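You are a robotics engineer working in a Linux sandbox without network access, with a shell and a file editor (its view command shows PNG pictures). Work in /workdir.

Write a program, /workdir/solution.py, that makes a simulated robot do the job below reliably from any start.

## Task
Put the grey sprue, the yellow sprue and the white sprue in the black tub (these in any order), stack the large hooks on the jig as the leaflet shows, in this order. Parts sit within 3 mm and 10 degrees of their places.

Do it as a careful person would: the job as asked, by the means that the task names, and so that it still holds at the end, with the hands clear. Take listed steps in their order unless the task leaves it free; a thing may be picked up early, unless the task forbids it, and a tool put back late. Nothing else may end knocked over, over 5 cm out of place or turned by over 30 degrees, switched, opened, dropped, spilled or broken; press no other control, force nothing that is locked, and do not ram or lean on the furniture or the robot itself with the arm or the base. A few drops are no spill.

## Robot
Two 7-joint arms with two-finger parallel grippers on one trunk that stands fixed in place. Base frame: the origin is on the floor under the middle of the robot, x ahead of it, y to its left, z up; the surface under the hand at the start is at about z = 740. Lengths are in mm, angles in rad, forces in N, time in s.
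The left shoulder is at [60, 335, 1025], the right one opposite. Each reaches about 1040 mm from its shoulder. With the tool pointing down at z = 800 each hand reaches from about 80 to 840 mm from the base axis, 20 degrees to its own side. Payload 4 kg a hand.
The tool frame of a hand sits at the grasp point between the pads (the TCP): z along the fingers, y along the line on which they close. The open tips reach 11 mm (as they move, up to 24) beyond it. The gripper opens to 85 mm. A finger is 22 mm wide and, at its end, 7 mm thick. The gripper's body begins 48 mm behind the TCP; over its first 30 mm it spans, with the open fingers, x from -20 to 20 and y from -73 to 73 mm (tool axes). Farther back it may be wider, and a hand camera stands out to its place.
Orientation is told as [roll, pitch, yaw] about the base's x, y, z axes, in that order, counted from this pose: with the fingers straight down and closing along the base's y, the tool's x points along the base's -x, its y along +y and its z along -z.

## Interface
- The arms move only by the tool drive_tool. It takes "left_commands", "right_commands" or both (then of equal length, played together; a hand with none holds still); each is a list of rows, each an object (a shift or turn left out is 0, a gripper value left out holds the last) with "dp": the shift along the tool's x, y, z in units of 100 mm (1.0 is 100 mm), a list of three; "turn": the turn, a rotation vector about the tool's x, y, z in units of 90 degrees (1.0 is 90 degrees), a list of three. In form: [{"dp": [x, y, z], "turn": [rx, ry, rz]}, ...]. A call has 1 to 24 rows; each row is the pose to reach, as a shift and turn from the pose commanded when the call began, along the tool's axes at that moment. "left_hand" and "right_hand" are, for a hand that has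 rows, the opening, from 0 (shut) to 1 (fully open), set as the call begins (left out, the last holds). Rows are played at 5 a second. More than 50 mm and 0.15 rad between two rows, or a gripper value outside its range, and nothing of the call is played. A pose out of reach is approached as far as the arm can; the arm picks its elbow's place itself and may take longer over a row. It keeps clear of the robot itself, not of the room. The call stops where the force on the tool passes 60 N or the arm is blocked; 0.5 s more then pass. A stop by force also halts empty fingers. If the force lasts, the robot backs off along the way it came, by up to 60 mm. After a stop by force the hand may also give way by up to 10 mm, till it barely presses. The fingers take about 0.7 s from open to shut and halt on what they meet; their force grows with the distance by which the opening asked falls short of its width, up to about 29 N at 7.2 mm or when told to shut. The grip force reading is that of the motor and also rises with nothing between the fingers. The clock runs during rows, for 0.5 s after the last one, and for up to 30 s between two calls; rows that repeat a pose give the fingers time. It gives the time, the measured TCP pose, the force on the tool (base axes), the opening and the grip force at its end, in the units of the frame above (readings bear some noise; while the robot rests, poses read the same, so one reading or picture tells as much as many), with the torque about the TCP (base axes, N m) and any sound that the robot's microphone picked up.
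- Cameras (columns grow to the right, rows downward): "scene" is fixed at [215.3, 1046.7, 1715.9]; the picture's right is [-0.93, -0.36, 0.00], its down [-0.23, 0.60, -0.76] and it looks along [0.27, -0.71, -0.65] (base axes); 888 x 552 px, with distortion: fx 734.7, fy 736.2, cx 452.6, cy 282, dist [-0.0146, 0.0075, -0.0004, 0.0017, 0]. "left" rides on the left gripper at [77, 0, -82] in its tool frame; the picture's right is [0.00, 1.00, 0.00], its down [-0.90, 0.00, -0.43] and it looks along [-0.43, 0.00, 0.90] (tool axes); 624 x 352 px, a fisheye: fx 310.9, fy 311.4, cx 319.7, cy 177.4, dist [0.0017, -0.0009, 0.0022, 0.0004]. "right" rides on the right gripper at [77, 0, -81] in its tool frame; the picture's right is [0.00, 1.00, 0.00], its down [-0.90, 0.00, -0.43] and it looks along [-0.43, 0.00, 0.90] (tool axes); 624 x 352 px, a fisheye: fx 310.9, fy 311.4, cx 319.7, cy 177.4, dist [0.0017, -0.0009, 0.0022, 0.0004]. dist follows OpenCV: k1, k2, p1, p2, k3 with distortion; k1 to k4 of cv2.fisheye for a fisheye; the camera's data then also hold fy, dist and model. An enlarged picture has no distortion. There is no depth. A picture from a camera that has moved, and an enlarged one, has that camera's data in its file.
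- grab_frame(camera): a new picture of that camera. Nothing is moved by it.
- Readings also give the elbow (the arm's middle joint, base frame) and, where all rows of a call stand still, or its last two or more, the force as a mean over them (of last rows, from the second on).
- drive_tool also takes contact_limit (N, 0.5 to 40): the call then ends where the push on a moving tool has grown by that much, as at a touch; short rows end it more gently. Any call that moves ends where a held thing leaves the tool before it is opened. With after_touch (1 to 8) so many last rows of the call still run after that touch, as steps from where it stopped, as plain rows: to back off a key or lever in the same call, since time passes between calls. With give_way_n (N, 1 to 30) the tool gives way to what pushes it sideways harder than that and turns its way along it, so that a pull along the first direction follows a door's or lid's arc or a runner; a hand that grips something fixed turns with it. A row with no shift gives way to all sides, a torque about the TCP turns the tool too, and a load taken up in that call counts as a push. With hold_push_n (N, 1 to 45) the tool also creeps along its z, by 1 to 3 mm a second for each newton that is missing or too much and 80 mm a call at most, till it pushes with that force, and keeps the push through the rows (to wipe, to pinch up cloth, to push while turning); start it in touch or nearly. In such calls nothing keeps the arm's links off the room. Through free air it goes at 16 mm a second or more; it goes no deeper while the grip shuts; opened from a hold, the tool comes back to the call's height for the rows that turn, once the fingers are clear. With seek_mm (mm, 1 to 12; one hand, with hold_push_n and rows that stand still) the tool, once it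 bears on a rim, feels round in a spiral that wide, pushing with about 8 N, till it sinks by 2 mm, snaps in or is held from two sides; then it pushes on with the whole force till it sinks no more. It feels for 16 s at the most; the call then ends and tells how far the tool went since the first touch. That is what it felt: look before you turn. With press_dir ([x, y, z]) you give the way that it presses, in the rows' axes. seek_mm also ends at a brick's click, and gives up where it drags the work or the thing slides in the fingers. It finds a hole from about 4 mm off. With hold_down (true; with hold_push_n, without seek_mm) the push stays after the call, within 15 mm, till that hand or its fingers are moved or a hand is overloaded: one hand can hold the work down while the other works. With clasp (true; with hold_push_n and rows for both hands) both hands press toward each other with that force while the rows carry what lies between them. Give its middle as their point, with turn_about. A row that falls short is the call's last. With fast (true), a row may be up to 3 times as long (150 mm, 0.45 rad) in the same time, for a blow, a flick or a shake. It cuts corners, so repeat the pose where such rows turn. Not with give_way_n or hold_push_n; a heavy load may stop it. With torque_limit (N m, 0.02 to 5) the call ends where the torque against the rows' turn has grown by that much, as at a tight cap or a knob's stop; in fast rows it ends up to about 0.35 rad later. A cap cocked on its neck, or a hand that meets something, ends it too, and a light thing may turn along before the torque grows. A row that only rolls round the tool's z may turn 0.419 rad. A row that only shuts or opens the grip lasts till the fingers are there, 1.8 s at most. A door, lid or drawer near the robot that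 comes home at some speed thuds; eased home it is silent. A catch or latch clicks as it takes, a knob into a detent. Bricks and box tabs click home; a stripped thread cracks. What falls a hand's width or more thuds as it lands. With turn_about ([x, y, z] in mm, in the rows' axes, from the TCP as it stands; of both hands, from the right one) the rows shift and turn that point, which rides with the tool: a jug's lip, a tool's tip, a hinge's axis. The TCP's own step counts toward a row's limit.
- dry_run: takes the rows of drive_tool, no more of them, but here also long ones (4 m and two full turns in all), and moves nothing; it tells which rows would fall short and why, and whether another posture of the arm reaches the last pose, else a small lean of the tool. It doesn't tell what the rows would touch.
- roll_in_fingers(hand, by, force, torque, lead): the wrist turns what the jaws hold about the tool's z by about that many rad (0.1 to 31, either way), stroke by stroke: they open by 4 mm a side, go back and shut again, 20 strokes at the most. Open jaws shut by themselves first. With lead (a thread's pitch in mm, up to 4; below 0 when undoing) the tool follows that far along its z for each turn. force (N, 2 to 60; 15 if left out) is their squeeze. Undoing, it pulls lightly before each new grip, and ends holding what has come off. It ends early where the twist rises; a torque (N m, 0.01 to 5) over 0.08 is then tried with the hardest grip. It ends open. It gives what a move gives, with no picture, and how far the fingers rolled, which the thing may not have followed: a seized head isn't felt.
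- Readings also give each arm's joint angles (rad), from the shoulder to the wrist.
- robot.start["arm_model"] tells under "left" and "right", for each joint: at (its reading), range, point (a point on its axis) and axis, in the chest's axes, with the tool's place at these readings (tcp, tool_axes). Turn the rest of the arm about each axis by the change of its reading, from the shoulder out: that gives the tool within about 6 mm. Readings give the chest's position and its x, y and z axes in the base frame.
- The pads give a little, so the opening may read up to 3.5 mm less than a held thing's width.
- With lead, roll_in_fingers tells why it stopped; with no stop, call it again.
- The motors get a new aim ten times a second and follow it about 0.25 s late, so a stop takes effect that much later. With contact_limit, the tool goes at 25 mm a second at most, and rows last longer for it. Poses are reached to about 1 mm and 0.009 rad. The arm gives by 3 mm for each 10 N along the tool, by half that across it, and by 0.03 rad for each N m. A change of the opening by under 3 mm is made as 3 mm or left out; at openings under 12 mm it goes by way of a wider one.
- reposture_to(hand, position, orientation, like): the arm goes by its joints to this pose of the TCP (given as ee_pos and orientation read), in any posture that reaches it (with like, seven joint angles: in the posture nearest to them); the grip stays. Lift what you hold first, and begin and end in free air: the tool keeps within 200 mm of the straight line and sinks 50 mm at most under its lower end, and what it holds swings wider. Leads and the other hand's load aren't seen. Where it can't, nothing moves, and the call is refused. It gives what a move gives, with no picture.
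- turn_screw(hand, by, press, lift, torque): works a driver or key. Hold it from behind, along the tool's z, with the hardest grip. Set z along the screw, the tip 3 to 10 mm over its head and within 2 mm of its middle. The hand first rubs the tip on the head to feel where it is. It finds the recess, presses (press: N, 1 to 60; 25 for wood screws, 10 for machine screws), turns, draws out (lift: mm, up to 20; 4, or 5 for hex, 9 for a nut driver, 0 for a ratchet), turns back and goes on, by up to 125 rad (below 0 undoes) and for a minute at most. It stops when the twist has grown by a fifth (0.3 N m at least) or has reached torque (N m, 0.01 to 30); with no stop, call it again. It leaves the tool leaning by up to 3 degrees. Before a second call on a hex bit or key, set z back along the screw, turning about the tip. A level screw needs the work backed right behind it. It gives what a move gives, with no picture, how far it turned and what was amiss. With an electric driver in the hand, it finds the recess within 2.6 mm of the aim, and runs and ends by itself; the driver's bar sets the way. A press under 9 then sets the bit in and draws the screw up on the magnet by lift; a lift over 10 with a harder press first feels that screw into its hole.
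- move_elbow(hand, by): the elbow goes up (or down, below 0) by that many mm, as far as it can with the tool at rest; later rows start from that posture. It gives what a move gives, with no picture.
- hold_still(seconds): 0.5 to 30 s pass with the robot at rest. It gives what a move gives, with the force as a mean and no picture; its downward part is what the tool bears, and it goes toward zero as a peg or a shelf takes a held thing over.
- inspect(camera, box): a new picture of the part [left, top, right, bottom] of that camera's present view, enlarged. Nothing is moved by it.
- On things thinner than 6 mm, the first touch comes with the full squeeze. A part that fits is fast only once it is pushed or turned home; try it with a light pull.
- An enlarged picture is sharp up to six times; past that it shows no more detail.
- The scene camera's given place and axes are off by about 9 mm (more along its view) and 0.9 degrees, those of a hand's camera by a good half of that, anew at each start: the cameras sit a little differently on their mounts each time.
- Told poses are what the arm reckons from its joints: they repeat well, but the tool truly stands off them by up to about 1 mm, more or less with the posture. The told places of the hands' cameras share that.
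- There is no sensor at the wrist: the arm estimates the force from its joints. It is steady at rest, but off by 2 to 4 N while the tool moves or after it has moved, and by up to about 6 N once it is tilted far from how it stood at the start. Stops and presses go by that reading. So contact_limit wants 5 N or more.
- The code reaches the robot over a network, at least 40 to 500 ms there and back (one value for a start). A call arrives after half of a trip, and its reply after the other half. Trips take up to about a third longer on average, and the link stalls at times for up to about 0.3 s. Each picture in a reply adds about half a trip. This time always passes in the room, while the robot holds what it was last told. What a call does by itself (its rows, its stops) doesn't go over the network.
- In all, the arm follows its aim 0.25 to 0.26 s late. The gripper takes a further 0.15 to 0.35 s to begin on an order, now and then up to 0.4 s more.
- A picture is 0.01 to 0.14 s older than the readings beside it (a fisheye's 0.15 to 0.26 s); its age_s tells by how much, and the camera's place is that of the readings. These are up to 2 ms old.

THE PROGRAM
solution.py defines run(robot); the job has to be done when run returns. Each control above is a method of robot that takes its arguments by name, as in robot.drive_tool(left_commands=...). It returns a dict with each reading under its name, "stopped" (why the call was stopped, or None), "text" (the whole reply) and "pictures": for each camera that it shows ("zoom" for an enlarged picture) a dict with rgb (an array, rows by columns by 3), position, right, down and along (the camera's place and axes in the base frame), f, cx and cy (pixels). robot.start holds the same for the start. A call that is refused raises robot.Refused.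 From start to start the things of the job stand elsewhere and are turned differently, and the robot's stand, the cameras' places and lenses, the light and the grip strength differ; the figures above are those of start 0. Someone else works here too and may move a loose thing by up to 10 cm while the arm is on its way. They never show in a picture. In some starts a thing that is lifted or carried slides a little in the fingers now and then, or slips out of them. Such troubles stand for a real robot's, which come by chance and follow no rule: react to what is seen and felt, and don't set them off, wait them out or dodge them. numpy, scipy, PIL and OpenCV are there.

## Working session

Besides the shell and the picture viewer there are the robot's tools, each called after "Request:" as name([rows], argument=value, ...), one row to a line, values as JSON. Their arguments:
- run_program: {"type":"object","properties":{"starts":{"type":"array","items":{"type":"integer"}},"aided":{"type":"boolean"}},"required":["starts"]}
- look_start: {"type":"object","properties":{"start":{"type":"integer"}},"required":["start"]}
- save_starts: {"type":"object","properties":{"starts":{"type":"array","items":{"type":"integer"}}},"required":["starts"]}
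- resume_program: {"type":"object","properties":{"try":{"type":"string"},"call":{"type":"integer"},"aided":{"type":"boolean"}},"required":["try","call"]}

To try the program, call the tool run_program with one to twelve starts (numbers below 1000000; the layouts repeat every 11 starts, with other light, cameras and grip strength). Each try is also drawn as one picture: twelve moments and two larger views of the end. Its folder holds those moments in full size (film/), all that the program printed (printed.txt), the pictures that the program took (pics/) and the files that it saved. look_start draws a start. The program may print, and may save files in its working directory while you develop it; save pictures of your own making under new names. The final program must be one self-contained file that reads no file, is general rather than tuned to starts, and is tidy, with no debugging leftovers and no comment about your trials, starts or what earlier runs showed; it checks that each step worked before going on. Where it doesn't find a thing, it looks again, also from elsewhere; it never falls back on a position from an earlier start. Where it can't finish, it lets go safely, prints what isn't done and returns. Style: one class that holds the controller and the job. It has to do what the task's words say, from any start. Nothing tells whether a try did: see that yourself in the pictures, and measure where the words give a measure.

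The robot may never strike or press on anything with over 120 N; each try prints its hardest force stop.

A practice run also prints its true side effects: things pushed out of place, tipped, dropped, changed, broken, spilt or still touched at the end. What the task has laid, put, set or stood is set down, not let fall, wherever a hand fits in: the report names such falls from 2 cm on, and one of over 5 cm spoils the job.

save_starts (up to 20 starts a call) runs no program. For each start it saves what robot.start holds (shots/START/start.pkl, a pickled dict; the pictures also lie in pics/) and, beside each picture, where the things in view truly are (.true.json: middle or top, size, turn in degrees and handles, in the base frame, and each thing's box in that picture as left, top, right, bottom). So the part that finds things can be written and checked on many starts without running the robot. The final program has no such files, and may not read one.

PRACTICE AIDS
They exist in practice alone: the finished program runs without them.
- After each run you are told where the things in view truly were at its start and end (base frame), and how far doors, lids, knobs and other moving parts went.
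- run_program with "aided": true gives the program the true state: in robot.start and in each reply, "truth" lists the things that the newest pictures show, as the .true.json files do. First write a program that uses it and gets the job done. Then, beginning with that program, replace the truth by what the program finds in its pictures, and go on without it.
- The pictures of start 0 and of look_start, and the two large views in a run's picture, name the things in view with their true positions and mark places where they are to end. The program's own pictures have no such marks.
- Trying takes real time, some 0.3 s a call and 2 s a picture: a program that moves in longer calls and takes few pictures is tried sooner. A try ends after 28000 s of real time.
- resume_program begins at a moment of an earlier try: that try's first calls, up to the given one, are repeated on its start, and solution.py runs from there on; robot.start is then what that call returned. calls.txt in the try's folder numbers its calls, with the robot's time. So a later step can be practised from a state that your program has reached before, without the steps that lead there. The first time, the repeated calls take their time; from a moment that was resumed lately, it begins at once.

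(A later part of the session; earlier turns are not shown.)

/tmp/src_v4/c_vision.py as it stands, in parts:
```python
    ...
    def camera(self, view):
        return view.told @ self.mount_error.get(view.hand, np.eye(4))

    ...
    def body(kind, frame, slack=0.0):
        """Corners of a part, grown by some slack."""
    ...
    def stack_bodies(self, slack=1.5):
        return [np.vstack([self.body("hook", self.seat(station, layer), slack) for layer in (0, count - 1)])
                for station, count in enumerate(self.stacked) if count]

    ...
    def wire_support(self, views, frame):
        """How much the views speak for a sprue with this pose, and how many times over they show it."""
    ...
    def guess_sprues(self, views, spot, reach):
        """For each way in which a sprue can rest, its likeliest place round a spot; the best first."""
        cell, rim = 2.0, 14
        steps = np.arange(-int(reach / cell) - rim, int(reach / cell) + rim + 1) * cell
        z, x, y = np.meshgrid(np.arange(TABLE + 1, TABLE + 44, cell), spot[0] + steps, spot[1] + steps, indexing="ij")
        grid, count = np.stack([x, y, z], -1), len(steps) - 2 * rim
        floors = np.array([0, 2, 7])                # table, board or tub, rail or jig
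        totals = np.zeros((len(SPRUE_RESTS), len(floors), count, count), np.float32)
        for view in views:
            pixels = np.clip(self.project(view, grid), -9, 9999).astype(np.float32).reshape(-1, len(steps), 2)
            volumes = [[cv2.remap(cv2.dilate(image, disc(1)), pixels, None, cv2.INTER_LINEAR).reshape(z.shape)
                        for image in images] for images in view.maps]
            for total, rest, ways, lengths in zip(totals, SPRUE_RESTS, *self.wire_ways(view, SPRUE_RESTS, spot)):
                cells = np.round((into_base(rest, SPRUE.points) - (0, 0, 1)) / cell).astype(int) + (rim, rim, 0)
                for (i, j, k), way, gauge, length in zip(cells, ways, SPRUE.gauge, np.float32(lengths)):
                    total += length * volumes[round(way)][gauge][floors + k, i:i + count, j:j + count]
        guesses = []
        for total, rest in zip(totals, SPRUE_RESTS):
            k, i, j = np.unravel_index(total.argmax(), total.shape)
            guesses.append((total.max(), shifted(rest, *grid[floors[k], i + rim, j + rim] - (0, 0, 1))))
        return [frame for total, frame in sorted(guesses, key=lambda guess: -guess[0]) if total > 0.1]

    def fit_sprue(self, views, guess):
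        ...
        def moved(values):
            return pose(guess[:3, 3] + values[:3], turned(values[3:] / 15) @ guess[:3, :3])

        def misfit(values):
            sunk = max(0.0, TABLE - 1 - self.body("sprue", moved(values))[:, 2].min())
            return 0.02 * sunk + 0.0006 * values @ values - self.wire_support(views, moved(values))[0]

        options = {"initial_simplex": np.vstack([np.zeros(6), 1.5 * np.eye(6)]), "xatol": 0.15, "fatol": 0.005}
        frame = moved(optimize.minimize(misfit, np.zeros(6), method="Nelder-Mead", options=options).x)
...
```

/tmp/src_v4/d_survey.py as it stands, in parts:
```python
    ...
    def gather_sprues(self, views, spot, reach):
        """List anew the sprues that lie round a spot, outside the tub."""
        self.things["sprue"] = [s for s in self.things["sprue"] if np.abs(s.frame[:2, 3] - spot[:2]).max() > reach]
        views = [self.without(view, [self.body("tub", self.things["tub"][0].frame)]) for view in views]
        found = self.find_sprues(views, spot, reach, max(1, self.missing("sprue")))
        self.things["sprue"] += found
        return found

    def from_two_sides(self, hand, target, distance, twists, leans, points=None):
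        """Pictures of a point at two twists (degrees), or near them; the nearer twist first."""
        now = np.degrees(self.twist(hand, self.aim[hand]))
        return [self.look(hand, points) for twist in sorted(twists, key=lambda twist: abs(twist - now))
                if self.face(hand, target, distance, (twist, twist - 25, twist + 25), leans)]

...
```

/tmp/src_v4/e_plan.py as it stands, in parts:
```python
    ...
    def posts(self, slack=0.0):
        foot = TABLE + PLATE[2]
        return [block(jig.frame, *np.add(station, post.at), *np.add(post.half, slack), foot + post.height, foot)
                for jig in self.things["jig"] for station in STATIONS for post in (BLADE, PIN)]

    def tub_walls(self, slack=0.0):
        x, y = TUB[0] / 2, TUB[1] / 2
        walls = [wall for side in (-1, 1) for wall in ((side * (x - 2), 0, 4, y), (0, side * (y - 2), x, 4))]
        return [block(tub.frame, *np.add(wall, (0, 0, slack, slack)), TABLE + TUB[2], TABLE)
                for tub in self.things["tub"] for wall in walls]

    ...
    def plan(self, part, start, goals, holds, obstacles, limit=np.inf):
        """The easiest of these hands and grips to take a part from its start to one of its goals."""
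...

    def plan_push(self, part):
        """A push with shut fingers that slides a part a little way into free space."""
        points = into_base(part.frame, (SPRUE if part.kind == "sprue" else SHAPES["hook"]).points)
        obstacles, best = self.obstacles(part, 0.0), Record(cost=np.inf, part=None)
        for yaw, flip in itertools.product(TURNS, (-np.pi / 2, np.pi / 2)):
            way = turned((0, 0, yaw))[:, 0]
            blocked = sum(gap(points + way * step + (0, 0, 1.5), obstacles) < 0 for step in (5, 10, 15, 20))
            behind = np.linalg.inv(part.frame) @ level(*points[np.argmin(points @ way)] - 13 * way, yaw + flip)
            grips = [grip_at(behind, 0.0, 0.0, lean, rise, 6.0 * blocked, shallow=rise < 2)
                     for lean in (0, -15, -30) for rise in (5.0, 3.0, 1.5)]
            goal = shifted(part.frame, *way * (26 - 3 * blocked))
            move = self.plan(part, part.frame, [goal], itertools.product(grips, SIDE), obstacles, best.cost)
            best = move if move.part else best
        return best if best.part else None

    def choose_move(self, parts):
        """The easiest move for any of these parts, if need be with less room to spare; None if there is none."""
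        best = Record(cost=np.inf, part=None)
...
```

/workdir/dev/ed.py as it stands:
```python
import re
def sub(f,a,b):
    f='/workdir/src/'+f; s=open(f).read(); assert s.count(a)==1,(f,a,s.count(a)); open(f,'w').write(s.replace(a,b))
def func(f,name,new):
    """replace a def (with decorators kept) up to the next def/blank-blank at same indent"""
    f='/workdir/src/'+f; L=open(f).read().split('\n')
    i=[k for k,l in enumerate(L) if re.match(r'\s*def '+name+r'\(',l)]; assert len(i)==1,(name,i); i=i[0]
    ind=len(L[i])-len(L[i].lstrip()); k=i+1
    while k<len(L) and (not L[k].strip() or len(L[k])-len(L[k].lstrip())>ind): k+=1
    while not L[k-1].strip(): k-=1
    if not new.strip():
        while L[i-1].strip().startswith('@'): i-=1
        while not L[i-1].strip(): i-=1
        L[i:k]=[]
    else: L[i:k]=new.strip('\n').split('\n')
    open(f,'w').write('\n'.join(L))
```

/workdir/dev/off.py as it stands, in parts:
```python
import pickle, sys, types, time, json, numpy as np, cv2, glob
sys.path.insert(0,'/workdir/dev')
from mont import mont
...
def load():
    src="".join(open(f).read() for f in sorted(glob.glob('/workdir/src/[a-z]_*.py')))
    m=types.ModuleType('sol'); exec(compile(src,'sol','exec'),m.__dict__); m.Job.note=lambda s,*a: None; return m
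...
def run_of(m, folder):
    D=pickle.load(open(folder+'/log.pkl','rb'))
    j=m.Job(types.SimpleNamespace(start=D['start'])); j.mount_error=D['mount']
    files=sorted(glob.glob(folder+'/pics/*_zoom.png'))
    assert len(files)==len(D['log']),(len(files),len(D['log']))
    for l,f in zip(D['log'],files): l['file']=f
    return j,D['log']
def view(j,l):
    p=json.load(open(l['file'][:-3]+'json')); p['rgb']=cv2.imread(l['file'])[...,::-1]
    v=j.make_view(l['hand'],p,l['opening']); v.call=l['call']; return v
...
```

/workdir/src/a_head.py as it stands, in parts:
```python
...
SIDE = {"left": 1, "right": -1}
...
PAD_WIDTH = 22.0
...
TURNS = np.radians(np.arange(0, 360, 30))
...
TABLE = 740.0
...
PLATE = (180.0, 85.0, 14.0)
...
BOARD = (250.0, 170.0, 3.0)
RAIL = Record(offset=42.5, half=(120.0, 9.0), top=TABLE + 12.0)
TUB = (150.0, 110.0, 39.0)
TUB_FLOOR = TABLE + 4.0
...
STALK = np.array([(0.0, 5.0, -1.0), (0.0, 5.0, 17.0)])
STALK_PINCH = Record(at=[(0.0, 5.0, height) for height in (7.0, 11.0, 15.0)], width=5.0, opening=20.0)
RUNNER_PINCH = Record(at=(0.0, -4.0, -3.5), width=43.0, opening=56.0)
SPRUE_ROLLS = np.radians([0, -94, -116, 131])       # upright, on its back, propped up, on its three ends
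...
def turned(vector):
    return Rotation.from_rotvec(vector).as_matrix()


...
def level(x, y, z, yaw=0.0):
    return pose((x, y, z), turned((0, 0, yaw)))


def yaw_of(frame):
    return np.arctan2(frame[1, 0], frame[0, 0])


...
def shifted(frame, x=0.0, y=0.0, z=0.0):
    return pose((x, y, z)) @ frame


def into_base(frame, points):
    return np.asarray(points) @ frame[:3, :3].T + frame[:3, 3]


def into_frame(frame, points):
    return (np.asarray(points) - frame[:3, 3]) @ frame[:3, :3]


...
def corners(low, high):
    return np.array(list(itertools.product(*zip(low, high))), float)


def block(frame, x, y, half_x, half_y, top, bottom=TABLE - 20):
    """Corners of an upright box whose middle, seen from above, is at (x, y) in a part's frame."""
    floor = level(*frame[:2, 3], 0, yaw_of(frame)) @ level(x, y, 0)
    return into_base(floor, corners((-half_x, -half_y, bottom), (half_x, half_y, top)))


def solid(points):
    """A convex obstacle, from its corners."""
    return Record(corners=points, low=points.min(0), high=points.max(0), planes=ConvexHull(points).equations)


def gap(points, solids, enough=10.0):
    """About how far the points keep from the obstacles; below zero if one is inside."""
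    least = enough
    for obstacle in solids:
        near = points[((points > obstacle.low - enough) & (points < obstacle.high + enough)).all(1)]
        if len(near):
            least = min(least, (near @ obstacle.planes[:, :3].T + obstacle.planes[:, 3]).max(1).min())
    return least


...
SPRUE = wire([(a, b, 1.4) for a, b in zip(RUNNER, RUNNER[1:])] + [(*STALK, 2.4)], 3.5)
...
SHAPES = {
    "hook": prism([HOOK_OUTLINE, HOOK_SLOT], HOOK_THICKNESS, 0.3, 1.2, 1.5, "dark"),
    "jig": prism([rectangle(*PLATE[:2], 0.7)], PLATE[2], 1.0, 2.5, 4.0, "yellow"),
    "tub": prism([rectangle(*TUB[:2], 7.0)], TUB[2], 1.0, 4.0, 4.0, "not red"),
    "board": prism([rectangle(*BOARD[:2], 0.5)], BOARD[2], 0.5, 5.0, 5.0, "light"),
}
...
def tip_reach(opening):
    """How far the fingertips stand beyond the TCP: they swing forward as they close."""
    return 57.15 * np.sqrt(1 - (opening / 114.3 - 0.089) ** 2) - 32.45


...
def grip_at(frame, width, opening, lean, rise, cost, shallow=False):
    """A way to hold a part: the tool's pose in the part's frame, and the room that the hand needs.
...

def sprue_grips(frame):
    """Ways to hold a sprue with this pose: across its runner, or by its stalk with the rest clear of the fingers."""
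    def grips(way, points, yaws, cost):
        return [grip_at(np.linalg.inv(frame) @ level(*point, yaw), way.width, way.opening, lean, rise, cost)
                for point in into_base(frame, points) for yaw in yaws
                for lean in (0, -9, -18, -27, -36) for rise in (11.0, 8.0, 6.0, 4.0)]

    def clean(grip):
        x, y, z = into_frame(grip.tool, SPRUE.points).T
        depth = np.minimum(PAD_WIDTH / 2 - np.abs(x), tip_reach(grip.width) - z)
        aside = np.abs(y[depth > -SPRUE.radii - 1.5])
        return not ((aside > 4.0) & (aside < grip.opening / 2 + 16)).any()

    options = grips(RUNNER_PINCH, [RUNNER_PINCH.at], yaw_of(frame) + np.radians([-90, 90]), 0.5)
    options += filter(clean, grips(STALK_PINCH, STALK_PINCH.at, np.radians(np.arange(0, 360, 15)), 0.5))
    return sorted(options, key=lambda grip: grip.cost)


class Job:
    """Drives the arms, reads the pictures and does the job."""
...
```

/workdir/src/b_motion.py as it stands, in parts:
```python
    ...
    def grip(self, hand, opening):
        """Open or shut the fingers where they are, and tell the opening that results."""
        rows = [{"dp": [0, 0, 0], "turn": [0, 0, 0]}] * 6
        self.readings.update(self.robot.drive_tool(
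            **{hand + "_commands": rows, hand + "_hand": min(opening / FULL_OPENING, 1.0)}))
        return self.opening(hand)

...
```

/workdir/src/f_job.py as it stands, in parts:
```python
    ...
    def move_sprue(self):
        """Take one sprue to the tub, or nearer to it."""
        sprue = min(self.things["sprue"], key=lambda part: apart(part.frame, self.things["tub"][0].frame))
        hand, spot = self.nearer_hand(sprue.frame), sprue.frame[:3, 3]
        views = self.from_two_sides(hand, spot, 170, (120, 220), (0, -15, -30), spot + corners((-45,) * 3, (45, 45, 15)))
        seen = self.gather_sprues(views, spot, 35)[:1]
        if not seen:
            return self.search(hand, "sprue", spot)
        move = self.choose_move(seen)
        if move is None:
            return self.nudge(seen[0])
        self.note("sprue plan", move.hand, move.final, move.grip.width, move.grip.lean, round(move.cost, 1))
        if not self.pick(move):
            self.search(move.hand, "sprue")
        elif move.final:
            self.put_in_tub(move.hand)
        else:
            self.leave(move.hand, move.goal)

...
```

Request:
run_program(starts=[40,46,47,49], aided=true)

```text
start 40: the program ran to its end; ended at 1131 s after 454 calls; force stops 0; side effects: none; picture: runs/026_start40/film.png
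truly, at the start (base frame, mm): grey sprue middle [671.0, 362.0, 751.0], turned -69.0 degrees; black tub top [697.0, -136.0, 744.0], turned 117.0 degrees; yellow sprue middle [520.0, -63.0, 751.0], turned 41.0 degrees; white sprue middle [722.0, 31.0, 751.0], turned 20.0 degrees; counting jig middle [449.0, 66.0, 762.0], turned -173.0 degrees; large hook middle [463.0, 358.0, 753.0], turned -113.0 degrees; large hook middle [441.0, 274.0, 753.0], turned -175.0 degrees; large hook middle [424.0, 204.0, 753.0], turned 95.0 degrees; large hook middle [524.0, 182.0, 753.0], turned -99.0 degrees; large hook middle [522.0, 275.0, 753.0], turned 82.0 degrees; large hook middle [414.0, -188.0, 753.0], turned 2.0 degrees; large hook middle [434.0, -267.0, 753.0], turned 10.0 degrees; large hook middle [458.0, -349.0, 753.0], turned -7.0 degrees; large hook middle [488.0, -181.0, 753.0], turned 173.0 degrees; large hook middle [515.0, -245.0, 753.0], turned 23.0 degrees; cooling board middle [487.0, 276.0, 746.0], turned -99.0 degrees
truly, at the end (base frame, mm): grey sprue middle [679.0, -148.0, 755.0], turned -6.0 degrees; black tub top [697.0, -136.0, 744.0], turned 117.0 degrees; yellow sprue middle [718.0, -176.0, 755.0], turned 39.0 degrees; white sprue middle [678.0, -103.0, 755.0], turned 51.0 degrees; counting jig middle [449.0, 66.0, 762.0], turned -173.0 degrees; large hook middle [493.0, 71.0, 758.0], turned -174.0 degrees; large hook middle [401.0, 60.0, 758.0], turned -177.0 degrees; large hook middle [402.0, 60.0, 755.0], turned -174.0 degrees; large hook middle [491.0, 71.0, 755.0], turned -174.0 degrees; large hook middle [402.0, 60.0, 767.0], turned -174.0 degrees; large hook middle [401.0, 60.0, 764.0], turned -174.0 degrees; large hook middle [491.0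, 71.0, 764.0], turned -173.0 degrees; large hook middle [491.0, 71.0, 767.0], turned -173.0 degrees; large hook middle [491.0, 71.0, 761.0], turned -174.0 degrees; large hook middle [401.0, 60.0, 761.0], turned -174.0 degrees; cooling board middle [487.0, 276.0, 746.0], turned -99.0 degrees
cpu 229 calls 454 time 1131.2
98 DROP sprue 5 13; 168 DROP hook 8 9; 192 DROP hook 2 5; 217 DROP hook 1 2; 228 COUNT 0 1 None; 240 SLID 0.65 0.95 -2.  -1.2  0.8 -0.4 -0.2  4.8 26.9; 260 DROP hook 15 15; 282 LEAVE hook 509. 180. 754. 180.0; 407 LEAVE hook  484. -171.  754. 180.0; 419 LEAVE hook 490. -30. 771. 74.0; 454 END 3 5, 5

start 46: the program ran to its end; ended at 1029 s after 471 calls; force stops 0; side effects: none; picture: runs/026_start46/film.png
truly, at the start (base frame, mm): grey sprue middle [707.0, 97.0, 751.0], turned 63.0 degrees; black tub top [797.0, -91.0, 744.0], turned -91.0 degrees; yellow sprue middle [448.0, 159.0, 751.0], turned 72.0 degrees; white sprue middle [707.0, 285.0, 751.0], turned -91.0 degrees; counting jig middle [605.0, 165.0, 762.0], turned -90.0 degrees; large hook middle [486.0, 540.0, 753.0], turned -97.0 degrees; large hook middle [487.0, 454.0, 753.0], turned -159.0 degrees; large hook middle [490.0, 381.0, 753.0], turned 110.0 degrees; large hook middle [592.0, 387.0, 753.0], turned -83.0 degrees; large hook middle [566.0, 475.0, 753.0], turned 97.0 degrees; large hook middle [518.0, -48.0, 753.0], turned -9.0 degrees; large hook middle [523.0, -130.0, 753.0], turned -1.0 degrees; large hook middle [530.0, -214.0, 753.0], turned -18.0 degrees; large hook middle [592.0, -55.0, 753.0], turned 162.0 degrees; large hook middle [607.0, -123.0, 753.0], turned 12.0 degrees; cooling board middle [531.0, 467.0, 746.0], turned -83.0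 degrees
truly, at the end (base frame, mm): grey sprue middle [764.0, -79.0, 750.0], turned 102.0 degrees; black tub top [797.0, -91.0, 744.0], turned -91.0 degrees; yellow sprue middle [800.0, -134.0, 755.0], turned 74.0 degrees; white sprue middle [810.0, -45.0, 754.0], turned -163.0 degrees; counting jig middle [605.0, 165.0, 762.0], turned -90.0 degrees; large hook middle [605.0, 119.0, 758.0], turned -91.0 degrees; large hook middle [604.0, 118.0, 764.0], turned -89.0 degrees; large hook middle [606.0, 116.0, 755.0], turned -90.0 degrees; large hook middle [604.0, 208.0, 755.0], turned -88.0 degrees; large hook middle [605.0, 208.0, 758.0], turned -91.0 degrees; large hook middle [605.0, 119.0, 767.0], turned -90.0 degrees; large hook middle [604.0, 118.0, 761.0], turned -90.0 degrees; large hook middle [605.0, 207.0, 767.0], turned -91.0 degrees; large hook middle [605.0, 207.0, 761.0], turned -91.0 degrees; large hook middle [604.0, 207.0, 764.0], turned -91.0 degrees; cooling board middle [531.0, 467.0, 746.0], turned -83.0 degrees
cpu 138 calls 471 time 1028.5
61 DROP sprue 9 9; 84 DROP sprue 8 11; 123 DROP hook 3 5; 167 DROP hook 17 22; 193 DROP hook 3 4; 204 COUNT 1 0 0.9; 233 DROP hook 8 11; 276 DROP hook 10 15; 301 DROP hook 2 3; 344 DROP hook 6 11; 409 NOT THREADED True; 471 END 3 5, 5

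start 47: the program ran to its end; ended at 879 s after 386 calls; force stops 0; side effects: none; picture: runs/026_start47/film.png
truly, at the start (base frame, mm): grey sprue middle [504.0, 203.0, 751.0], turned 43.0 degrees; black tub top [769.0, -216.0, 744.0], turned -87.0 degrees; yellow sprue middle [445.0, 1.0, 751.0], turned 147.0 degrees; white sprue middle [828.0, 208.0, 751.0], turned -69.0 degrees; counting jig middle [746.0, 67.0, 762.0], turned 23.0 degrees; large hook middle [604.0, 414.0, 753.0], turned -96.0 degrees; large hook middle [607.0, 328.0, 753.0], turned -158.0 degrees; large hook middle [611.0, 256.0, 753.0], turned 111.0 degrees; large hook middle [713.0, 263.0, 753.0], turned -82.0 degrees; large hook middle [685.0, 351.0, 753.0], turned 98.0 degrees; large hook middle [534.0, -149.0, 753.0], turned -2.0 degrees; large hook middle [549.0, -230.0, 753.0], turned 6.0 degrees; large hook middle [567.0, -313.0, 753.0], turned -11.0 degrees; large hook middle [609.0, -147.0, 753.0], turned 170.0 degrees; large hook middle [631.0, -213.0, 753.0], turned 19.0 degrees; cooling board middle [588.0, -230.0, 746.0], turned -79.0 degrees
truly, at the end (base frame, mm): grey sprue middle [745.0, -217.0, 747.0], turned -60.0 degrees; black tub top [769.0, -216.0, 744.0], turned -87.0 degrees; yellow sprue middle [780.0, -256.0, 755.0], turned 115.0 degrees; white sprue middle [765.0, -174.0, 755.0], turned -127.0 degrees; counting jig middle [746.0, 67.0, 762.0], turned 23.0 degrees; large hook middle [789.0, 86.0, 755.0], turned 22.0 degrees; large hook middle [708.0, 52.0, 761.0], turned 24.0 degrees; large hook middle [706.0, 51.0, 758.0], turned 22.0 degrees; large hook middle [707.0, 51.0, 767.0], turned 24.0 degrees; large hook middle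 [707.0, 51.0, 755.0], turned 23.0 degrees; large hook middle [790.0, 87.0, 761.0], turned 23.0 degrees; large hook middle [790.0, 86.0, 767.0], turned 24.0 degrees; large hook middle [707.0, 50.0, 764.0], turned 22.0 degrees; large hook middle [788.0, 86.0, 764.0], turned 23.0 degrees; large hook middle [789.0, 87.0, 758.0], turned 23.0 degrees
cpu 123 calls 386 time 878.5
61 DROP sprue 9 10; 104 DROP sprue 5 12; 141 DROP hook 7 15; 177 SLID 0.78 0.95 -0.2 -0.5 -3.3 1.4 2.1 0.1 53.3; 213 DROP hook 7 10; 252 DROP hook 24 24; 263 COUNT 0 2 2.8; 288 LEAVE hook  532. -146.  754. 0.0; 320 LEAVE hook  532. -146.  754. 0.0; 321 slip; 386 END 3 5, 5

start 49: the program ran to its end; ended at 1219 s after 492 calls; force stops 0; side effects: none; picture: runs/026_start49/film.png
truly, at the start (base frame, mm): grey sprue middle [731.0, 113.0, 751.0], turned -140.0 degrees; black tub top [798.0, -143.0, 744.0], turned -99.0 degrees; yellow sprue middle [449.0, -119.0, 751.0], turned 153.0 degrees; white sprue middle [687.0, 249.0, 751.0], turned 60.0 degrees; counting jig middle [514.0, 179.0, 762.0], turned 170.0 degrees; large hook middle [500.0, 470.0, 753.0], turned -95.0 degrees; large hook middle [504.0, 384.0, 753.0], turned -157.0 degrees; large hook middle [509.0, 312.0, 753.0], turned 112.0 degrees; large hook middle [611.0, 321.0, 753.0], turned -81.0 degrees; large hook middle [582.0, 409.0, 753.0], turned 99.0 degrees; large hook middle [542.0, -29.0, 753.0], turned -14.0 degrees; large hook middle [540.0, -111.0, 753.0], turned -6.0 degrees; large hook middle [541.0, -196.0, 753.0], turned -23.0 degrees; large hook middle [615.0, -42.0, 753.0], turned 158.0 degrees; large hook middle [624.0, -111.0, 753.0], turned 7.0 degrees; cooling board middle [578.0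, -119.0, 746.0], turned -91.0 degrees
truly, at the end (base frame, mm): grey sprue middle [804.0, -100.0, 755.0], turned -151.0 degrees; black tub top [797.0, -145.0, 744.0], turned -98.0 degrees; yellow sprue middle [778.0, -139.0, 755.0], turned 180.0 degrees; white sprue middle [768.0, -40.0, 750.0], turned 51.0 degrees; counting jig middle [514.0, 179.0, 762.0], turned 170.0 degrees; large hook middle [467.0, 188.0, 758.0], turned 169.0 degrees; large hook middle [556.0, 172.0, 767.0], turned 169.0 degrees; large hook middle [556.0, 172.0, 758.0], turned 170.0 degrees; large hook middle [556.0, 171.0, 755.0], turned 169.0 degrees; large hook middle [467.0, 188.0, 755.0], turned 169.0 degrees; large hook middle [556.0, 171.0, 761.0], turned 169.0 degrees; large hook middle [467.0, 188.0, 761.0], turned 169.0 degrees; large hook middle [467.0, 188.0, 764.0], turned 170.0 degrees; large hook middle [468.0, 188.0, 767.0], turned 169.0 degrees; large hook middle [557.0, 171.0, 764.0], turned 167.0 degrees; cooling board middle [547.0, 399.0, 746.0], turned -81.0 degrees
Broke off: a sprue cannot be gripped where it lies
Not done: 1 sprue(s) not seen in the tub.
cpu 199 calls 492 time 1219.3
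100 DROP sprue 7 11; 111 NUDGE sprue 769. -36. 753. 97.0 (array(26.,  0.), 7); 125 NUDGE sprue 775. -35. 749. 92.0 (array( 10., -17.), 15); 139 NUDGE sprue 781. -39. 751. 92.0 (array(-23.,  13.), 3); 153 NUDGE sprue 774. -34. 753. 92.0 (array( 23., -13.), 6); 167 NUDGE sprue 774. -34. 756. 92.0 (array( 23., -13.), 7); 181 NUDGE sprue 774. -34. 754. 92.0 (array( 23., -13.), 11); 195 NUDGE sprue 774. -34. 750. 93.0 (array(  0., -17.), 21); 237 DROP hook 7 10; 334 DROP hook 4 7; 375 DROP hook 22 22; 386 COUNT 0 3 None; 435 SLID 0.75 0.93 -2.4 -0.2 -2.8  0.1 -2.4  0.7 38.5; 456 NOT THREADED True; 458 DROP hook 0 1; 492 END 2 5, 5
```

```bash
cd /workdir; awk -F'[][ ]' '$2>=98 && $2<=212' runs/026_start49/notes.txt | cut -c1-170; cat dev/t7.py; python3 - <<'E'
import pickle
d=pickle.load(open('/workdir/runs/026_start49/log.pkl','rb'))
for e in d['log']:
    if 100<e['call']<212 and e['tag']=='from_two_sides': print(e['call'],e['hand'],[(t['name'][:5],t['centre'],t['yaw'],t['tilt']) for t in e['truth'] if 'white' in t['name'] or 'tub' in t['name']])
E
```

```text
[100 t255] DROP sprue 7 11
[102 t259] SEARCH sprue [ 795. -105.]
[106 t266] stock {'jig': 1, 'tub': 1, 'board': 2, 'hook': 10, 'sprue': 0}
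[106 t266] sprue seen 2 (1.0, 0.92, array([770., -36., 748.]), 92.0)
[111 t289] sprue seen 2 (0.89, 0.85, array([769., -36., 753.]), 97.0)
[111 t289] NUDGE sprue [769. -36. 753.] 97.0 (array([26.,  0.]), 7)
[114 t301] short 0.04
[117 t306] SEARCH sprue [769. -36.]
[121 t313] stock {'jig': 1, 'tub': 1, 'board': 2, 'hook': 10, 'sprue': 0}
[121 t313] sprue seen 2 (0.93, 0.89, array([776., -35., 748.]), 93.0)
[125 t328] sprue seen 2 (0.96, 0.91, array([775., -35., 749.]), 92.0)
[125 t328] NUDGE sprue [775. -35. 749.] 92.0 (array([ 10., -17.]), 15)
[128 t339] short -0.07
[131 t344] SEARCH sprue [775. -35.]
[135 t351] stock {'jig': 1, 'tub': 1, 'board': 2, 'hook': 10, 'sprue': 0}
[135 t351] sprue seen 2 (0.93, 0.89, array([781., -40., 749.]), 93.0)
[139 t367] sprue seen 2 (0.95, 0.9, array([781., -39., 751.]), 92.0)
[139 t367] NUDGE sprue [781. -39. 751.] 92.0 (array([-23.,  13.]), 3)
[142 t378] short -0.27
[145 t383] SEARCH sprue [781. -39.]
[149 t389] stock {'jig': 1, 'tub': 1, 'board': 2, 'hook': 10, 'sprue': 0}
[149 t389] sprue seen 2 (0.96, 0.89, array([774., -34., 752.]), 92.0)
[153 t405] sprue seen 2 (1.02, 0.92, array([774., -34., 753.]), 92.0)
[153 t405] NUDGE sprue [774. -34. 753.] 92.0 (array([ 23., -13.]), 6)
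[156 t416] short 0.27
[159 t421] SEARCH sprue [774. -34.]
[163 t428] stock {'jig': 1, 'tub': 1, 'board': 2, 'hook': 10, 'sprue': 0}
[163 t428] sprue seen 2 (0.89, 0.85, array([775., -35., 750.]), 91.0)
[167 t444] sprue seen 2 (1.0, 0.91, array([774., -34., 756.]), 92.0)
[167 t444] NUDGE sprue [774. -34. 756.] 92.0 (array([ 23., -13.]), 7)
[170 t458] short -0.79
[173 t463] SEARCH sprue [774. -34.]
[177 t470] stock {'jig': 1, 'tub': 1, 'board': 2, 'hook': 10, 'sprue': 0}
[177 t470] sprue seen 2 (0.97, 0.89, array([774., -34., 755.]), 95.0)
[181 t486] sprue seen 2 (0.99, 0.9, array([774., -34., 754.]), 92.0)
[181 t486] NUDGE sprue [774. -34. 754.] 92.0 (array([ 23., -13.]), 11)
[184 t500] short -0.72
[187 t505] SEARCH sprue [774. -34.]
[191 t511] stock {'jig': 1, 'tub': 1, 'board': 2, 'hook': 10, 'sprue': 0}
[191 t511] sprue seen 2 (0.98, 0.9, array([774., -34., 752.]), 93.0)
[195 t526] sprue seen 2 (0.97, 0.91, array([774., -34., 750.]), 93.0)
[195 t526] NUDGE sprue [774. -34. 750.] 93.0 (array([  0., -17.]), 21)
[198 t539] short 0.05
[201 t544] SEARCH sprue [774. -34.]
[205 t551] stock {'jig': 1, 'tub': 1, 'board': 2, 'hook': 10, 'sprue': 0}
[205 t551] sprue seen 2 (0.89, 0.87, array([774., -43., 749.]), 90.0)
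[209 t567] sprue seen 2 (0.89, 0.85, array([773., -44., 753.]), 95.0)
from off import *
# usage: t7.py cell folder:call,call ...
m=load(); ims=[];labs=[]
for a in sys.argv[3:]:
    f,c=a.split(':'); j,L=run_of(m,'/workdir/runs/'+f)
    for n in map(int,c.split(',')):
        l=min(L,key=lambda l:abs(l['call']-n)); ims.append(l['file']); labs.append(f"{f[4:]} {l['call']} {l['tag']}")
mont(ims,int(sys.argv[1]),'/tmp/a.png',int(sys.argv[2]),labs)Traceback (most recent call last):
  File "<stdin>", line 4, in <module>
KeyError: 'centre'
```

```bash
cd /workdir; python3 - <<'E'
import pickle
d=pickle.load(open('/workdir/runs/026_start49/log.pkl','rb'))
for e in d['log']:
    if 100<e['call']<212: print(e['call'],e['hand'],[(t['name'][:5],t.get('centre',t.get('top')),t['yaw'],t['tilt']) for t in e['truth'] if 'white' in t['name'] or 'tub' in t['name']])
E
cd dev; python3 t7.py 3 420 026_start49:106,109,111,125,139,153
```

```text
Traceback (most recent call last):
  File "<stdin>", line 4, in <module>
KeyError: 'tilt'
```

View /tmp/a.png

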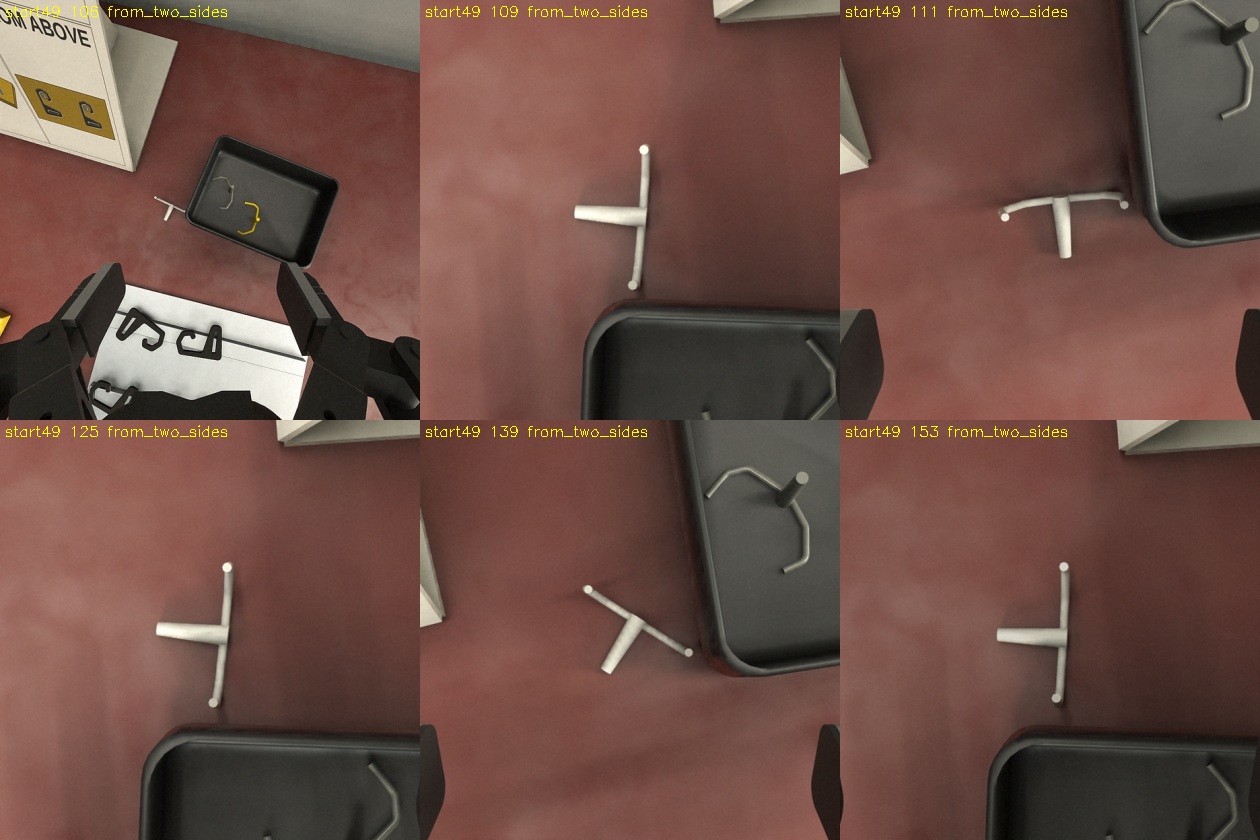

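```bash
cd /workdir/dev; cat > /tmp/e.py <<'E'
import sys; sys.path.insert(0,'/workdir/dev')
from ed import *
func('e_plan.py','obstacles','''
    def supports(self, but=None, slack=0.0):
        """The table and all flat things that lie on it."""
        bodies = [block(np.eye(4), 0, 0, 2000, 2000, TABLE)]
        for kind, size, top in (("board", BOARD, TABLE + BOARD[2]), ("jig", PLATE, TABLE + PLATE[2]),
                                ("tub", TUB, TUB_FLOOR)):
            bodies += [block(part.frame, 0, 0, size[0] / 2 + slack, size[1] / 2 + slack, top)
                       for part in self.things[kind]]
        bodies += [block(board.frame, 0, side * RAIL.offset, *np.add(RAIL.half, slack), RAIL.top)
                   for board in self.things["board"] for side in (-1, 1)]
        bodies += [self.body("hook", hook.frame, slack / 2) for hook in self.things["hook"] if hook is not but]
        return [solid(body) for body in bodies + self.stack_bodies(0.0)]

    def obstacles(self, but=None, slack=2.0):
        """All that a hand must keep off, a little wider than it is."""
        bodies = [self.body("sprue", sprue.frame, slack / 2) for sprue in self.things["sprue"] if sprue is not but]
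        return self.supports(but, slack) + [solid(body) for body in bodies + self.posts(slack) + self.tub_walls(slack)]
''')
sub('c_vision.py','''            sunk = max(0.0, TABLE - 1 - self.body("sprue", moved(values))[:, 2].min())
            return 0.02 * sunk + 0.0006 * values @ values - self.wire_support(views, moved(values))[0]

''','''            adrift = abs(gap(self.body("sprue", moved(values)), supports, 30.0))      # afloat or sunk in
            return 0.025 * adrift + 0.0006 * values @ values - self.wire_support(views, moved(values))[0]

        supports = [support for support in self.supports() if gap(guess[None, :3, 3], [support], 45.0) < 45]
''')
func('a_head.py','sprue_grips','''
def sprue_grips(frame):
    """Ways to hold a sprue with this pose: across its runner, or by its stalk with the rest clear of the fingers."""
    def grips(way, yaws):
        return [grip_at(np.linalg.inv(frame) @ level(*point, yaw), way.width, way.opening, lean, rise, 0.5, rise < 4)
                for point in into_base(frame, way.at) for yaw in yaws for lean in (0, -9, -18, -27, -36)
                for rise in ((11.0, 8.0, 6.0, 4.0) if point[2] > foot + 4 else (point[2] - foot,))]

    def clean(grip):
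        x, y, z = into_frame(grip.tool, SPRUE.points).T
        depth = np.minimum(PAD_WIDTH / 2 - np.abs(x), tip_reach(grip.width) - z)
        aside = np.abs(y[depth > -SPRUE.radii - 1.5])
        return not ((aside > 4.0) & (aside < grip.opening / 2 + 16)).any()

    foot = (into_base(frame, SPRUE.points)[:, 2] - SPRUE.radii).min()
    options = grips(RUNNER_PINCH, yaw_of(frame) + np.radians([-90, 90]))
    options += filter(clean, grips(STALK_PINCH, np.radians(np.arange(0, 360, 15))))
    return sorted(options, key=lambda grip: grip.cost)
''')
sub('a_head.py','RUNNER_PINCH = Record(at=(0.0, -4.0, -3.5),','RUNNER_PINCH = Record(at=[(0.0, -4.0, -3.5)],')
func('e_plan.py','plan_push','''
    def plan_push(self, part):
        """A push with shut fingers that slides a part a little way toward free space."""
        points = into_base(part.frame, (SPRUE if part.kind == "sprue" else SHAPES["hook"]).points)
        obstacles, best = self.obstacles(part, 0.0), Record(cost=np.inf, part=None)
        for yaw, flip in itertools.product(TURNS, (-np.pi / 2, np.pi / 2)):
            way = turned((0, 0, yaw))[:, 0]
            blocked = sum(gap(points + way * step + (0, 0, 1.5), obstacles) < 0 for step in (5, 10, 15, 20))
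            crowded = sum(40 - gap(points + way * 20, [obstacle], 40.0) for obstacle in obstacles) / 4
            behind = np.linalg.inv(part.frame) @ level(*points[np.argmin(points @ way)] - 13 * way, yaw + flip)
            grips = [grip_at(behind, 0.0, 0.0, lean, rise, 6.0 * blocked + crowded, shallow=rise < 2)
                     for lean in (0, -15, -30) for rise in (5.0, 3.0, 1.5)]
            goal = shifted(part.frame, *way * (30 - 4 * blocked))
            move = self.plan(part, part.frame, [goal], itertools.product(grips, SIDE), obstacles, best.cost)
            best = move if move.part else best
        return best if best.part else None
''')
E
python3 /tmp/e.py; cat > s1.py <<'E'
from off import *
import copy
m=load()
for a in sys.argv[1:]:
    f,c=a.split(':'); j,L=run_of(m,'/workdir/runs/'+f)
    for n in map(int,c.split(',')):
        k=min(range(len(L)),key=lambda k:abs(L[k]['call']-n)); l=L[k]
        j.things=copy.deepcopy(l['things']); j.binned=l['binned']; j.stacked=l['stacked']; j.leaflet=l['leaflet']; j.jig_known=True
        views=[view(j,L[k-1]),view(j,l)]
        T=[t for t in l['truth'] if 'sprue' in t['name']]; c0=j.camera(views[1]); p=c0[:3,3]+c0[:3,2]*(745-c0[2,3])/c0[2,2]
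        t=min(T,key=lambda t:np.linalg.norm(np.array(t['centre'])-p))
        t0=time.process_time(); s=j.gather_sprues(views,np.array(t['centre'],float),35)[:1]; t1=time.process_time()
        if not s: print(a,n,'none'); continue
        s=s[0]; b=j.body('sprue',s.frame)
        mv=j.choose_move([s]); ps=j.plan_push(s)
        print(f,n,t['centre'],t['tilt'],'|',((b.min(0)+b.max(0))/2).round(1),'low',b[:,2].min().round(1),round(s.match,2),np.degrees(np.arccos(s.frame[2,2])).round(),'cpu',round(t1-t0,1),
              mv and (mv.hand,mv.final,mv.grip.width,mv.grip.lean,mv.grip.shallow,round(mv.cost,1)),'push',ps and (ps.goal-s.frame)[:2,3].round())
E
OMP_NUM_THREADS=1 timeout 500 python3 s1.py 026_start49:111,125,139,153,167,181,195,209; for r in 025_start41 026_start46 026_start47; do grep -B2 "sprue plan" ../runs/$r/notes.txt | grep "seen 2 (" | sed 's/ t.*//; s/\[//' | uniq | tr '\n' ',' ; echo; done
```

```text
026_start49 111 [763.0, -36.0, 750.0] 94 | [765.6 -38.8 753.5] low 740.5 0.85 104.0 cpu 2.4 None push [  7. -12.]
026_start49 125 [769.0, -35.0, 750.0] 94 | [770.9 -39.2 753.8] low 740.0 0.9 92.0 cpu 2.4 None push [  0. -18.]
026_start49 139 [776.0, -36.0, 750.0] 94 | [782.6 -41.4 750.3] low 740.0 0.9 93.0 cpu 2.5 None push [-26.  15.]
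026_start49 153 [768.0, -34.0, 750.0] 94 | [770.  -33.5 753.7] low 740.1 0.91 91.0 cpu 2.5 ('right', True, 5.0, -9, False, np.float64(5.2)) push [ 11. -19.]
026_start49 167 [768.0, -34.0, 750.0] 94 | [770.2 -34.2 752.2] low 740.0 0.91 93.0 cpu 2.5 None push [ 11. -19.]
026_start49 181 [768.0, -34.0, 750.0] 94 | [769.5 -33.9 755.6] low 742.8 0.9 93.0 cpu 2.6 None push [ 26. -15.]
026_start49 195 [768.0, -34.0, 750.0] 94 | [769.3 -34.3 753.4] low 741.2 0.92 93.0 cpu 2.5 None push [ 11. -19.]
026_start49 209 [768.0, -40.0, 750.0] 94 | [773.7 -45.8 752.8] low 740.1 0.84 102.0 cpu 2.4 None push [-26.  15.]
53,72,91,
52,76,96,
53,76,95,110,115,
```

```bash
cd /workdir/dev; cat > /tmp/e.py <<'E'
import sys; sys.path.insert(0,'/workdir/dev')
from ed import *
sub('c_vision.py','''            adrift = abs(gap(self.body("sprue", moved(values)), supports, 30.0))      # afloat or sunk in
            return 0.025 * adrift + 0.0006 * values @ values - self.wire_support(views, moved(values))[0]
''','''            body = self.body("sprue", moved(values))
            settling = 0.02 * body[:, 2].mean() - 0.06 * gap(body, supports, 0.0)     # as low as it can lie
            return settling + 0.0006 * values @ values - self.wire_support(views, moved(values))[0]
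''')
sub('c_vision.py','''            k, i, j = np.unravel_index(total.argmax(), total.shape)
''','''            k, i, j = np.unravel_index((total - 0.01 * floors[:, None, None]).argmax(), total.shape)
''')
sub('f_job.py','''        views = self.from_two_sides(hand, spot, 170, (120, 220), (0, -15, -30), spot + corners((-45,) * 3, (45, 45, 15)))
''','''        around = spot + corners((-45, -45, -45), (45, 45, 15))
        views = self.from_two_sides(hand, spot, 170, (120, 220), (0, -10, -46), around)
''')
E
python3 /tmp/e.py; OMP_NUM_THREADS=1 timeout 500 python3 s1.py 026_start49:111,125,139,153,167,181,195,209 025_start41:53,72,91 026_start46:52,76,96 026_start47:53,76,95,115
```

```text
026_start49 111 [763.0, -36.0, 750.0] 94 | [765.2 -39.8 752.3] low 740.0 0.86 97.0 cpu 2.5 None push [  7. -12.]
026_start49 125 [769.0, -35.0, 750.0] 94 | [771.5 -35.6 750.5] low 740.0 0.91 92.0 cpu 2.5 None push [ 11. -19.]
026_start49 139 [776.0, -36.0, 750.0] 94 | [782.7 -41.5 750.5] low 740.0 0.9 92.0 cpu 2.4 None push [-26.  15.]
026_start49 153 [768.0, -34.0, 750.0] 94 | [769.7 -34.6 752.3] low 740.2 0.92 93.0 cpu 2.4 None push [ 11. -19.]
026_start49 167 [768.0, -34.0, 750.0] 94 | [770.3 -34.1 752.3] low 740.0 0.91 94.0 cpu 2.4 None push [ 11. -19.]
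026_start49 181 [768.0, -34.0, 750.0] 94 | [769.7 -34.9 751.5] low 740.0 0.91 92.0 cpu 2.3 None push [ 11. -19.]
026_start49 195 [768.0, -34.0, 750.0] 94 | [769.4 -34.2 752.3] low 740.1 0.92 93.0 cpu 2.4 None push [ 11. -19.]
026_start49 209 [768.0, -40.0, 750.0] 94 | [774.  -45.9 752.5] low 740.0 0.85 99.0 cpu 2.5 None push [-26.  15.]
025_start41 53 [789.0, 288.0, 751.0] 0 | [790.4 288.2 751.5] low 740.3 0.95 1.0 cpu 2.5 ('left', True, 5.0, -27, False, np.float64(2.4)) push [15. 26.]
025_start41 72 [769.0, 384.0, 751.0] 0 | [768.4 387.3 751.3] low 740.0 0.94 2.0 cpu 2.5 ('left', True, 5.0, -36, False, np.float64(2.6)) push [ 0. 30.]
025_start41 91 [464.0, 439.0, 751.0] 0 | [466.1 439.3 751.8] low 740.0 0.87 4.0 cpu 2.4 ('left', True, 5.0, -27, False, np.float64(2.1)) push [26. 15.]
026_start46 52 [707.0, 97.0, 751.0] 0 | [709.1  95.3 751.4] low 740.1 0.9 1.0 cpu 2.4 ('right', True, 5.0, -18, False, np.float64(1.7)) push [26. 15.]
026_start46 76 [707.0, 285.0, 751.0] 0 | [707.8 285.3 752.3] low 741.0 0.84 2.0 cpu 2.4 ('left', True, 5.0, -36, False, np.float64(2.6)) push [30.  0.]
026_start46 96 [448.0, 159.0, 751.0] 0 | [449.1 157.8 752.1] low 740.0 0.87 7.0 cpu 2.4 ('right', True, 5.0, -18, False, np.float64(1.7)) push [30.  0.]
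026_start47 53 [445.0, 1.0, 751.0] 0 | [448.5   1.9 751.4] low 740.0 0.86 1.0 cpu 2.4 ('right', True, 5.0, -9, False, np.float64(1.1)) push [30.  0.]
026_start47 76 [828.0, 208.0, 751.0] 0 | [825.4 208.8 751.6] low 740.1 0.95 4.0 cpu 2.4 ('left', True, 5.0, -36, False, np.float64(2.6)) push [ 15. -26.]
026_start47 95 [504.0, 203.0, 751.0] 0 | [504.4 201.1 751.5] low 740.1 0.89 1.0 cpu 2.3 ('right', True, 5.0, 0, False, np.float64(0.8)) push [26. 15.]
026_start47 115 [597.0, 9.0, 743.0] 133 | [601.   16.  748.6] low 740.1 0.9 134.0 cpu 2.3 ('right', True, 43.0, 0, False, np.float64(1.3)) push [-15.  26.]
```

```bash
cd /workdir/dev; cat > /tmp/e.py <<'E'
import sys; sys.path.insert(0,'/workdir/dev')
from ed import *
sub('a_head.py','width=5.0, opening=20.0)','width=5.0, rooms=(15, 8))')
sub('a_head.py','width=43.0, opening=56.0)','width=43.0, rooms=(13, 7))')
sub('a_head.py','''        return [grip_at(np.linalg.inv(frame) @ level(*point, yaw), way.width, way.opening, lean, rise, 0.5, rise < 4)
                for point in into_base(frame, way.at) for yaw in yaws for lean in (0, -9, -18, -27, -36)
''','''        return [grip_at(np.linalg.inv(frame) @ level(*point, yaw), way.width, way.width + room, lean, rise,
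                        0.5 + 2 * (room < 10), shallow=rise < 4)
                for point in into_base(frame, way.at) for yaw in yaws for room in way.rooms
                for lean in (0, -9, -18, -27, -36)
''')
E
python3 /tmp/e.py; OMP_NUM_THREADS=1 timeout 500 python3 s1.py 026_start49:111,125,139,153,167,209 025_start41:53 026_start47:115
```

```text
026_start49 111 [763.0, -36.0, 750.0] 94 | [765.2 -39.8 752.3] low 740.0 0.86 97.0 cpu 2.4 ('left', True, 5.0, -36, np.True_, np.float64(10.2)) push [  7. -12.]
026_start49 125 [769.0, -35.0, 750.0] 94 | [771.5 -35.6 750.5] low 740.0 0.91 92.0 cpu 2.4 ('left', True, 5.0, -36, np.True_, np.float64(10.0)) push [ 11. -19.]
026_start49 139 [776.0, -36.0, 750.0] 94 | [782.7 -41.5 750.5] low 740.0 0.9 92.0 cpu 2.5 None push [-26.  15.]
026_start49 153 [768.0, -34.0, 750.0] 94 | [769.7 -34.6 752.3] low 740.2 0.92 93.0 cpu 2.5 ('right', True, 5.0, -36, np.True_, np.float64(8.9)) push [ 11. -19.]
026_start49 167 [768.0, -34.0, 750.0] 94 | [770.3 -34.1 752.3] low 740.0 0.91 94.0 cpu 2.5 ('right', True, 5.0, -36, np.True_, np.float64(9.5)) push [ 11. -19.]
026_start49 209 [768.0, -40.0, 750.0] 94 | [774.  -45.9 752.5] low 740.0 0.85 99.0 cpu 2.5 None push [-26.  15.]
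025_start41 53 [789.0, 288.0, 751.0] 0 | [790.4 288.2 751.5] low 740.3 0.95 1.0 cpu 2.4 ('left', True, 5.0, -27, False, np.float64(2.4)) push [15. 26.]
026_start47 115 [597.0, 9.0, 743.0] 133 | [601.   16.  748.6] low 740.1 0.9 134.0 cpu 2.5 ('right', True, 43.0, 0, False, np.float64(1.3)) push [-15.  26.]
```

```bash
cd /workdir/dev; cat x5.py | head -40; sed -n 100,108p ../runs/026_start49/calls.txt | cut -c1-150
```

```text
def main(job):
    rng = np.random.default_rng(int(abs(job.robot.start["left_ee_pos"][0]) * 10))
    job.survey()
    def true(name): return [t for t in job.robot.truth if t["name"] == name]
    def drop(hand, xy):
        here = job.aim[hand] @ job.load.in_hand
        way = unit(xy - here[:2, 3])
        start = shifted(here, *(xy - here[:2, 3] - way * 45))
        best = min((shifted(pose(start[:3, 3], turned((0, 0, a)) @ start[:3, :3])) for a in np.radians([0, 20, -20, 40, -40])), key=lambda f: job.strain(hand, job.above(f @ np.linalg.inv(job.load.in_hand))))
        if job.strain(hand, job.above(best @ np.linalg.inv(job.load.in_hand))) == np.inf: way = way * 0
        else: job.carry(hand, best)
        job.load = None
        job.drive(hand, [shifted(job.aim[hand], *(way * 90))], job.opening(hand) + 8)
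    jig = job.things["jig"][0].frame
    for k, sprue in enumerate(list(job.things["sprue"])):
        hand = job.nearer_hand(sprue)
        views = job.from_two_sides(hand, sprue.frame[:3, 3], 170, (120, 220), (0, -15, -30), job.body("sprue", sprue.frame, 15))
        t = min((t for t in job.robot.truth if "sprue" in t["name"]), key=lambda t: np.linalg.norm(t["centre"][:2] - sprue.frame[:2, 3]))
        sprue.frame = level(*t["centre"][:2], TABLE, np.radians(t["yaw"])) @ level(0, 8, 0)
        starts = [sprue.frame @ level(0, 0, 0, yaw) for yaw in TURNS]
        move = job.plan(sprue, starts, starts, sprue_grips(True))
        if move.cost == np.inf or not job.pick(move): continue
        board = min(job.things["board"], key=lambda b: np.linalg.norm(b.frame[:3, 3] - job.arms[move.hand].shoulder)).frame
        xy = into_base(board, (rng.uniform(-90, 90), rng.uniform(-50, 50), 0))[:2] if "white" in t["name"] or rng.random() < 0.4 else into_base(jig, (rng.uniform(-60, 60), rng.uniform(-30, 30), 0))[:2]
        drop(move.hand, xy)
        job.from_two_sides(move.hand, np.r_[xy, TABLE], 270, (110, 250), (-8, -20, -30))
        for t in true(t["name"]):
            c = np.array(t["centre"]); job.note("DROP", t["name"][:2], c, t["tilt"])
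            job.from_two_sides(move.hand, c, 170, (120, 220), (0, -15, -30), job.body("sprue", level(*c[:2], c[2] - 10), 15))
    job.things["sprue"] = []
    for k in range(2): job.survey() if k else None
    job.things["sprue"] = []
100 255.2 s drive_tool
101 257.8 s drive_tool
102 259.1 s drive_tool
103 261.5 s drive_tool
104 261.8 s inspect
105 265.7 s drive_tool
106 265.9 s inspect
107 280.4 s drive_tool
108 284.8 s drive_tool
```

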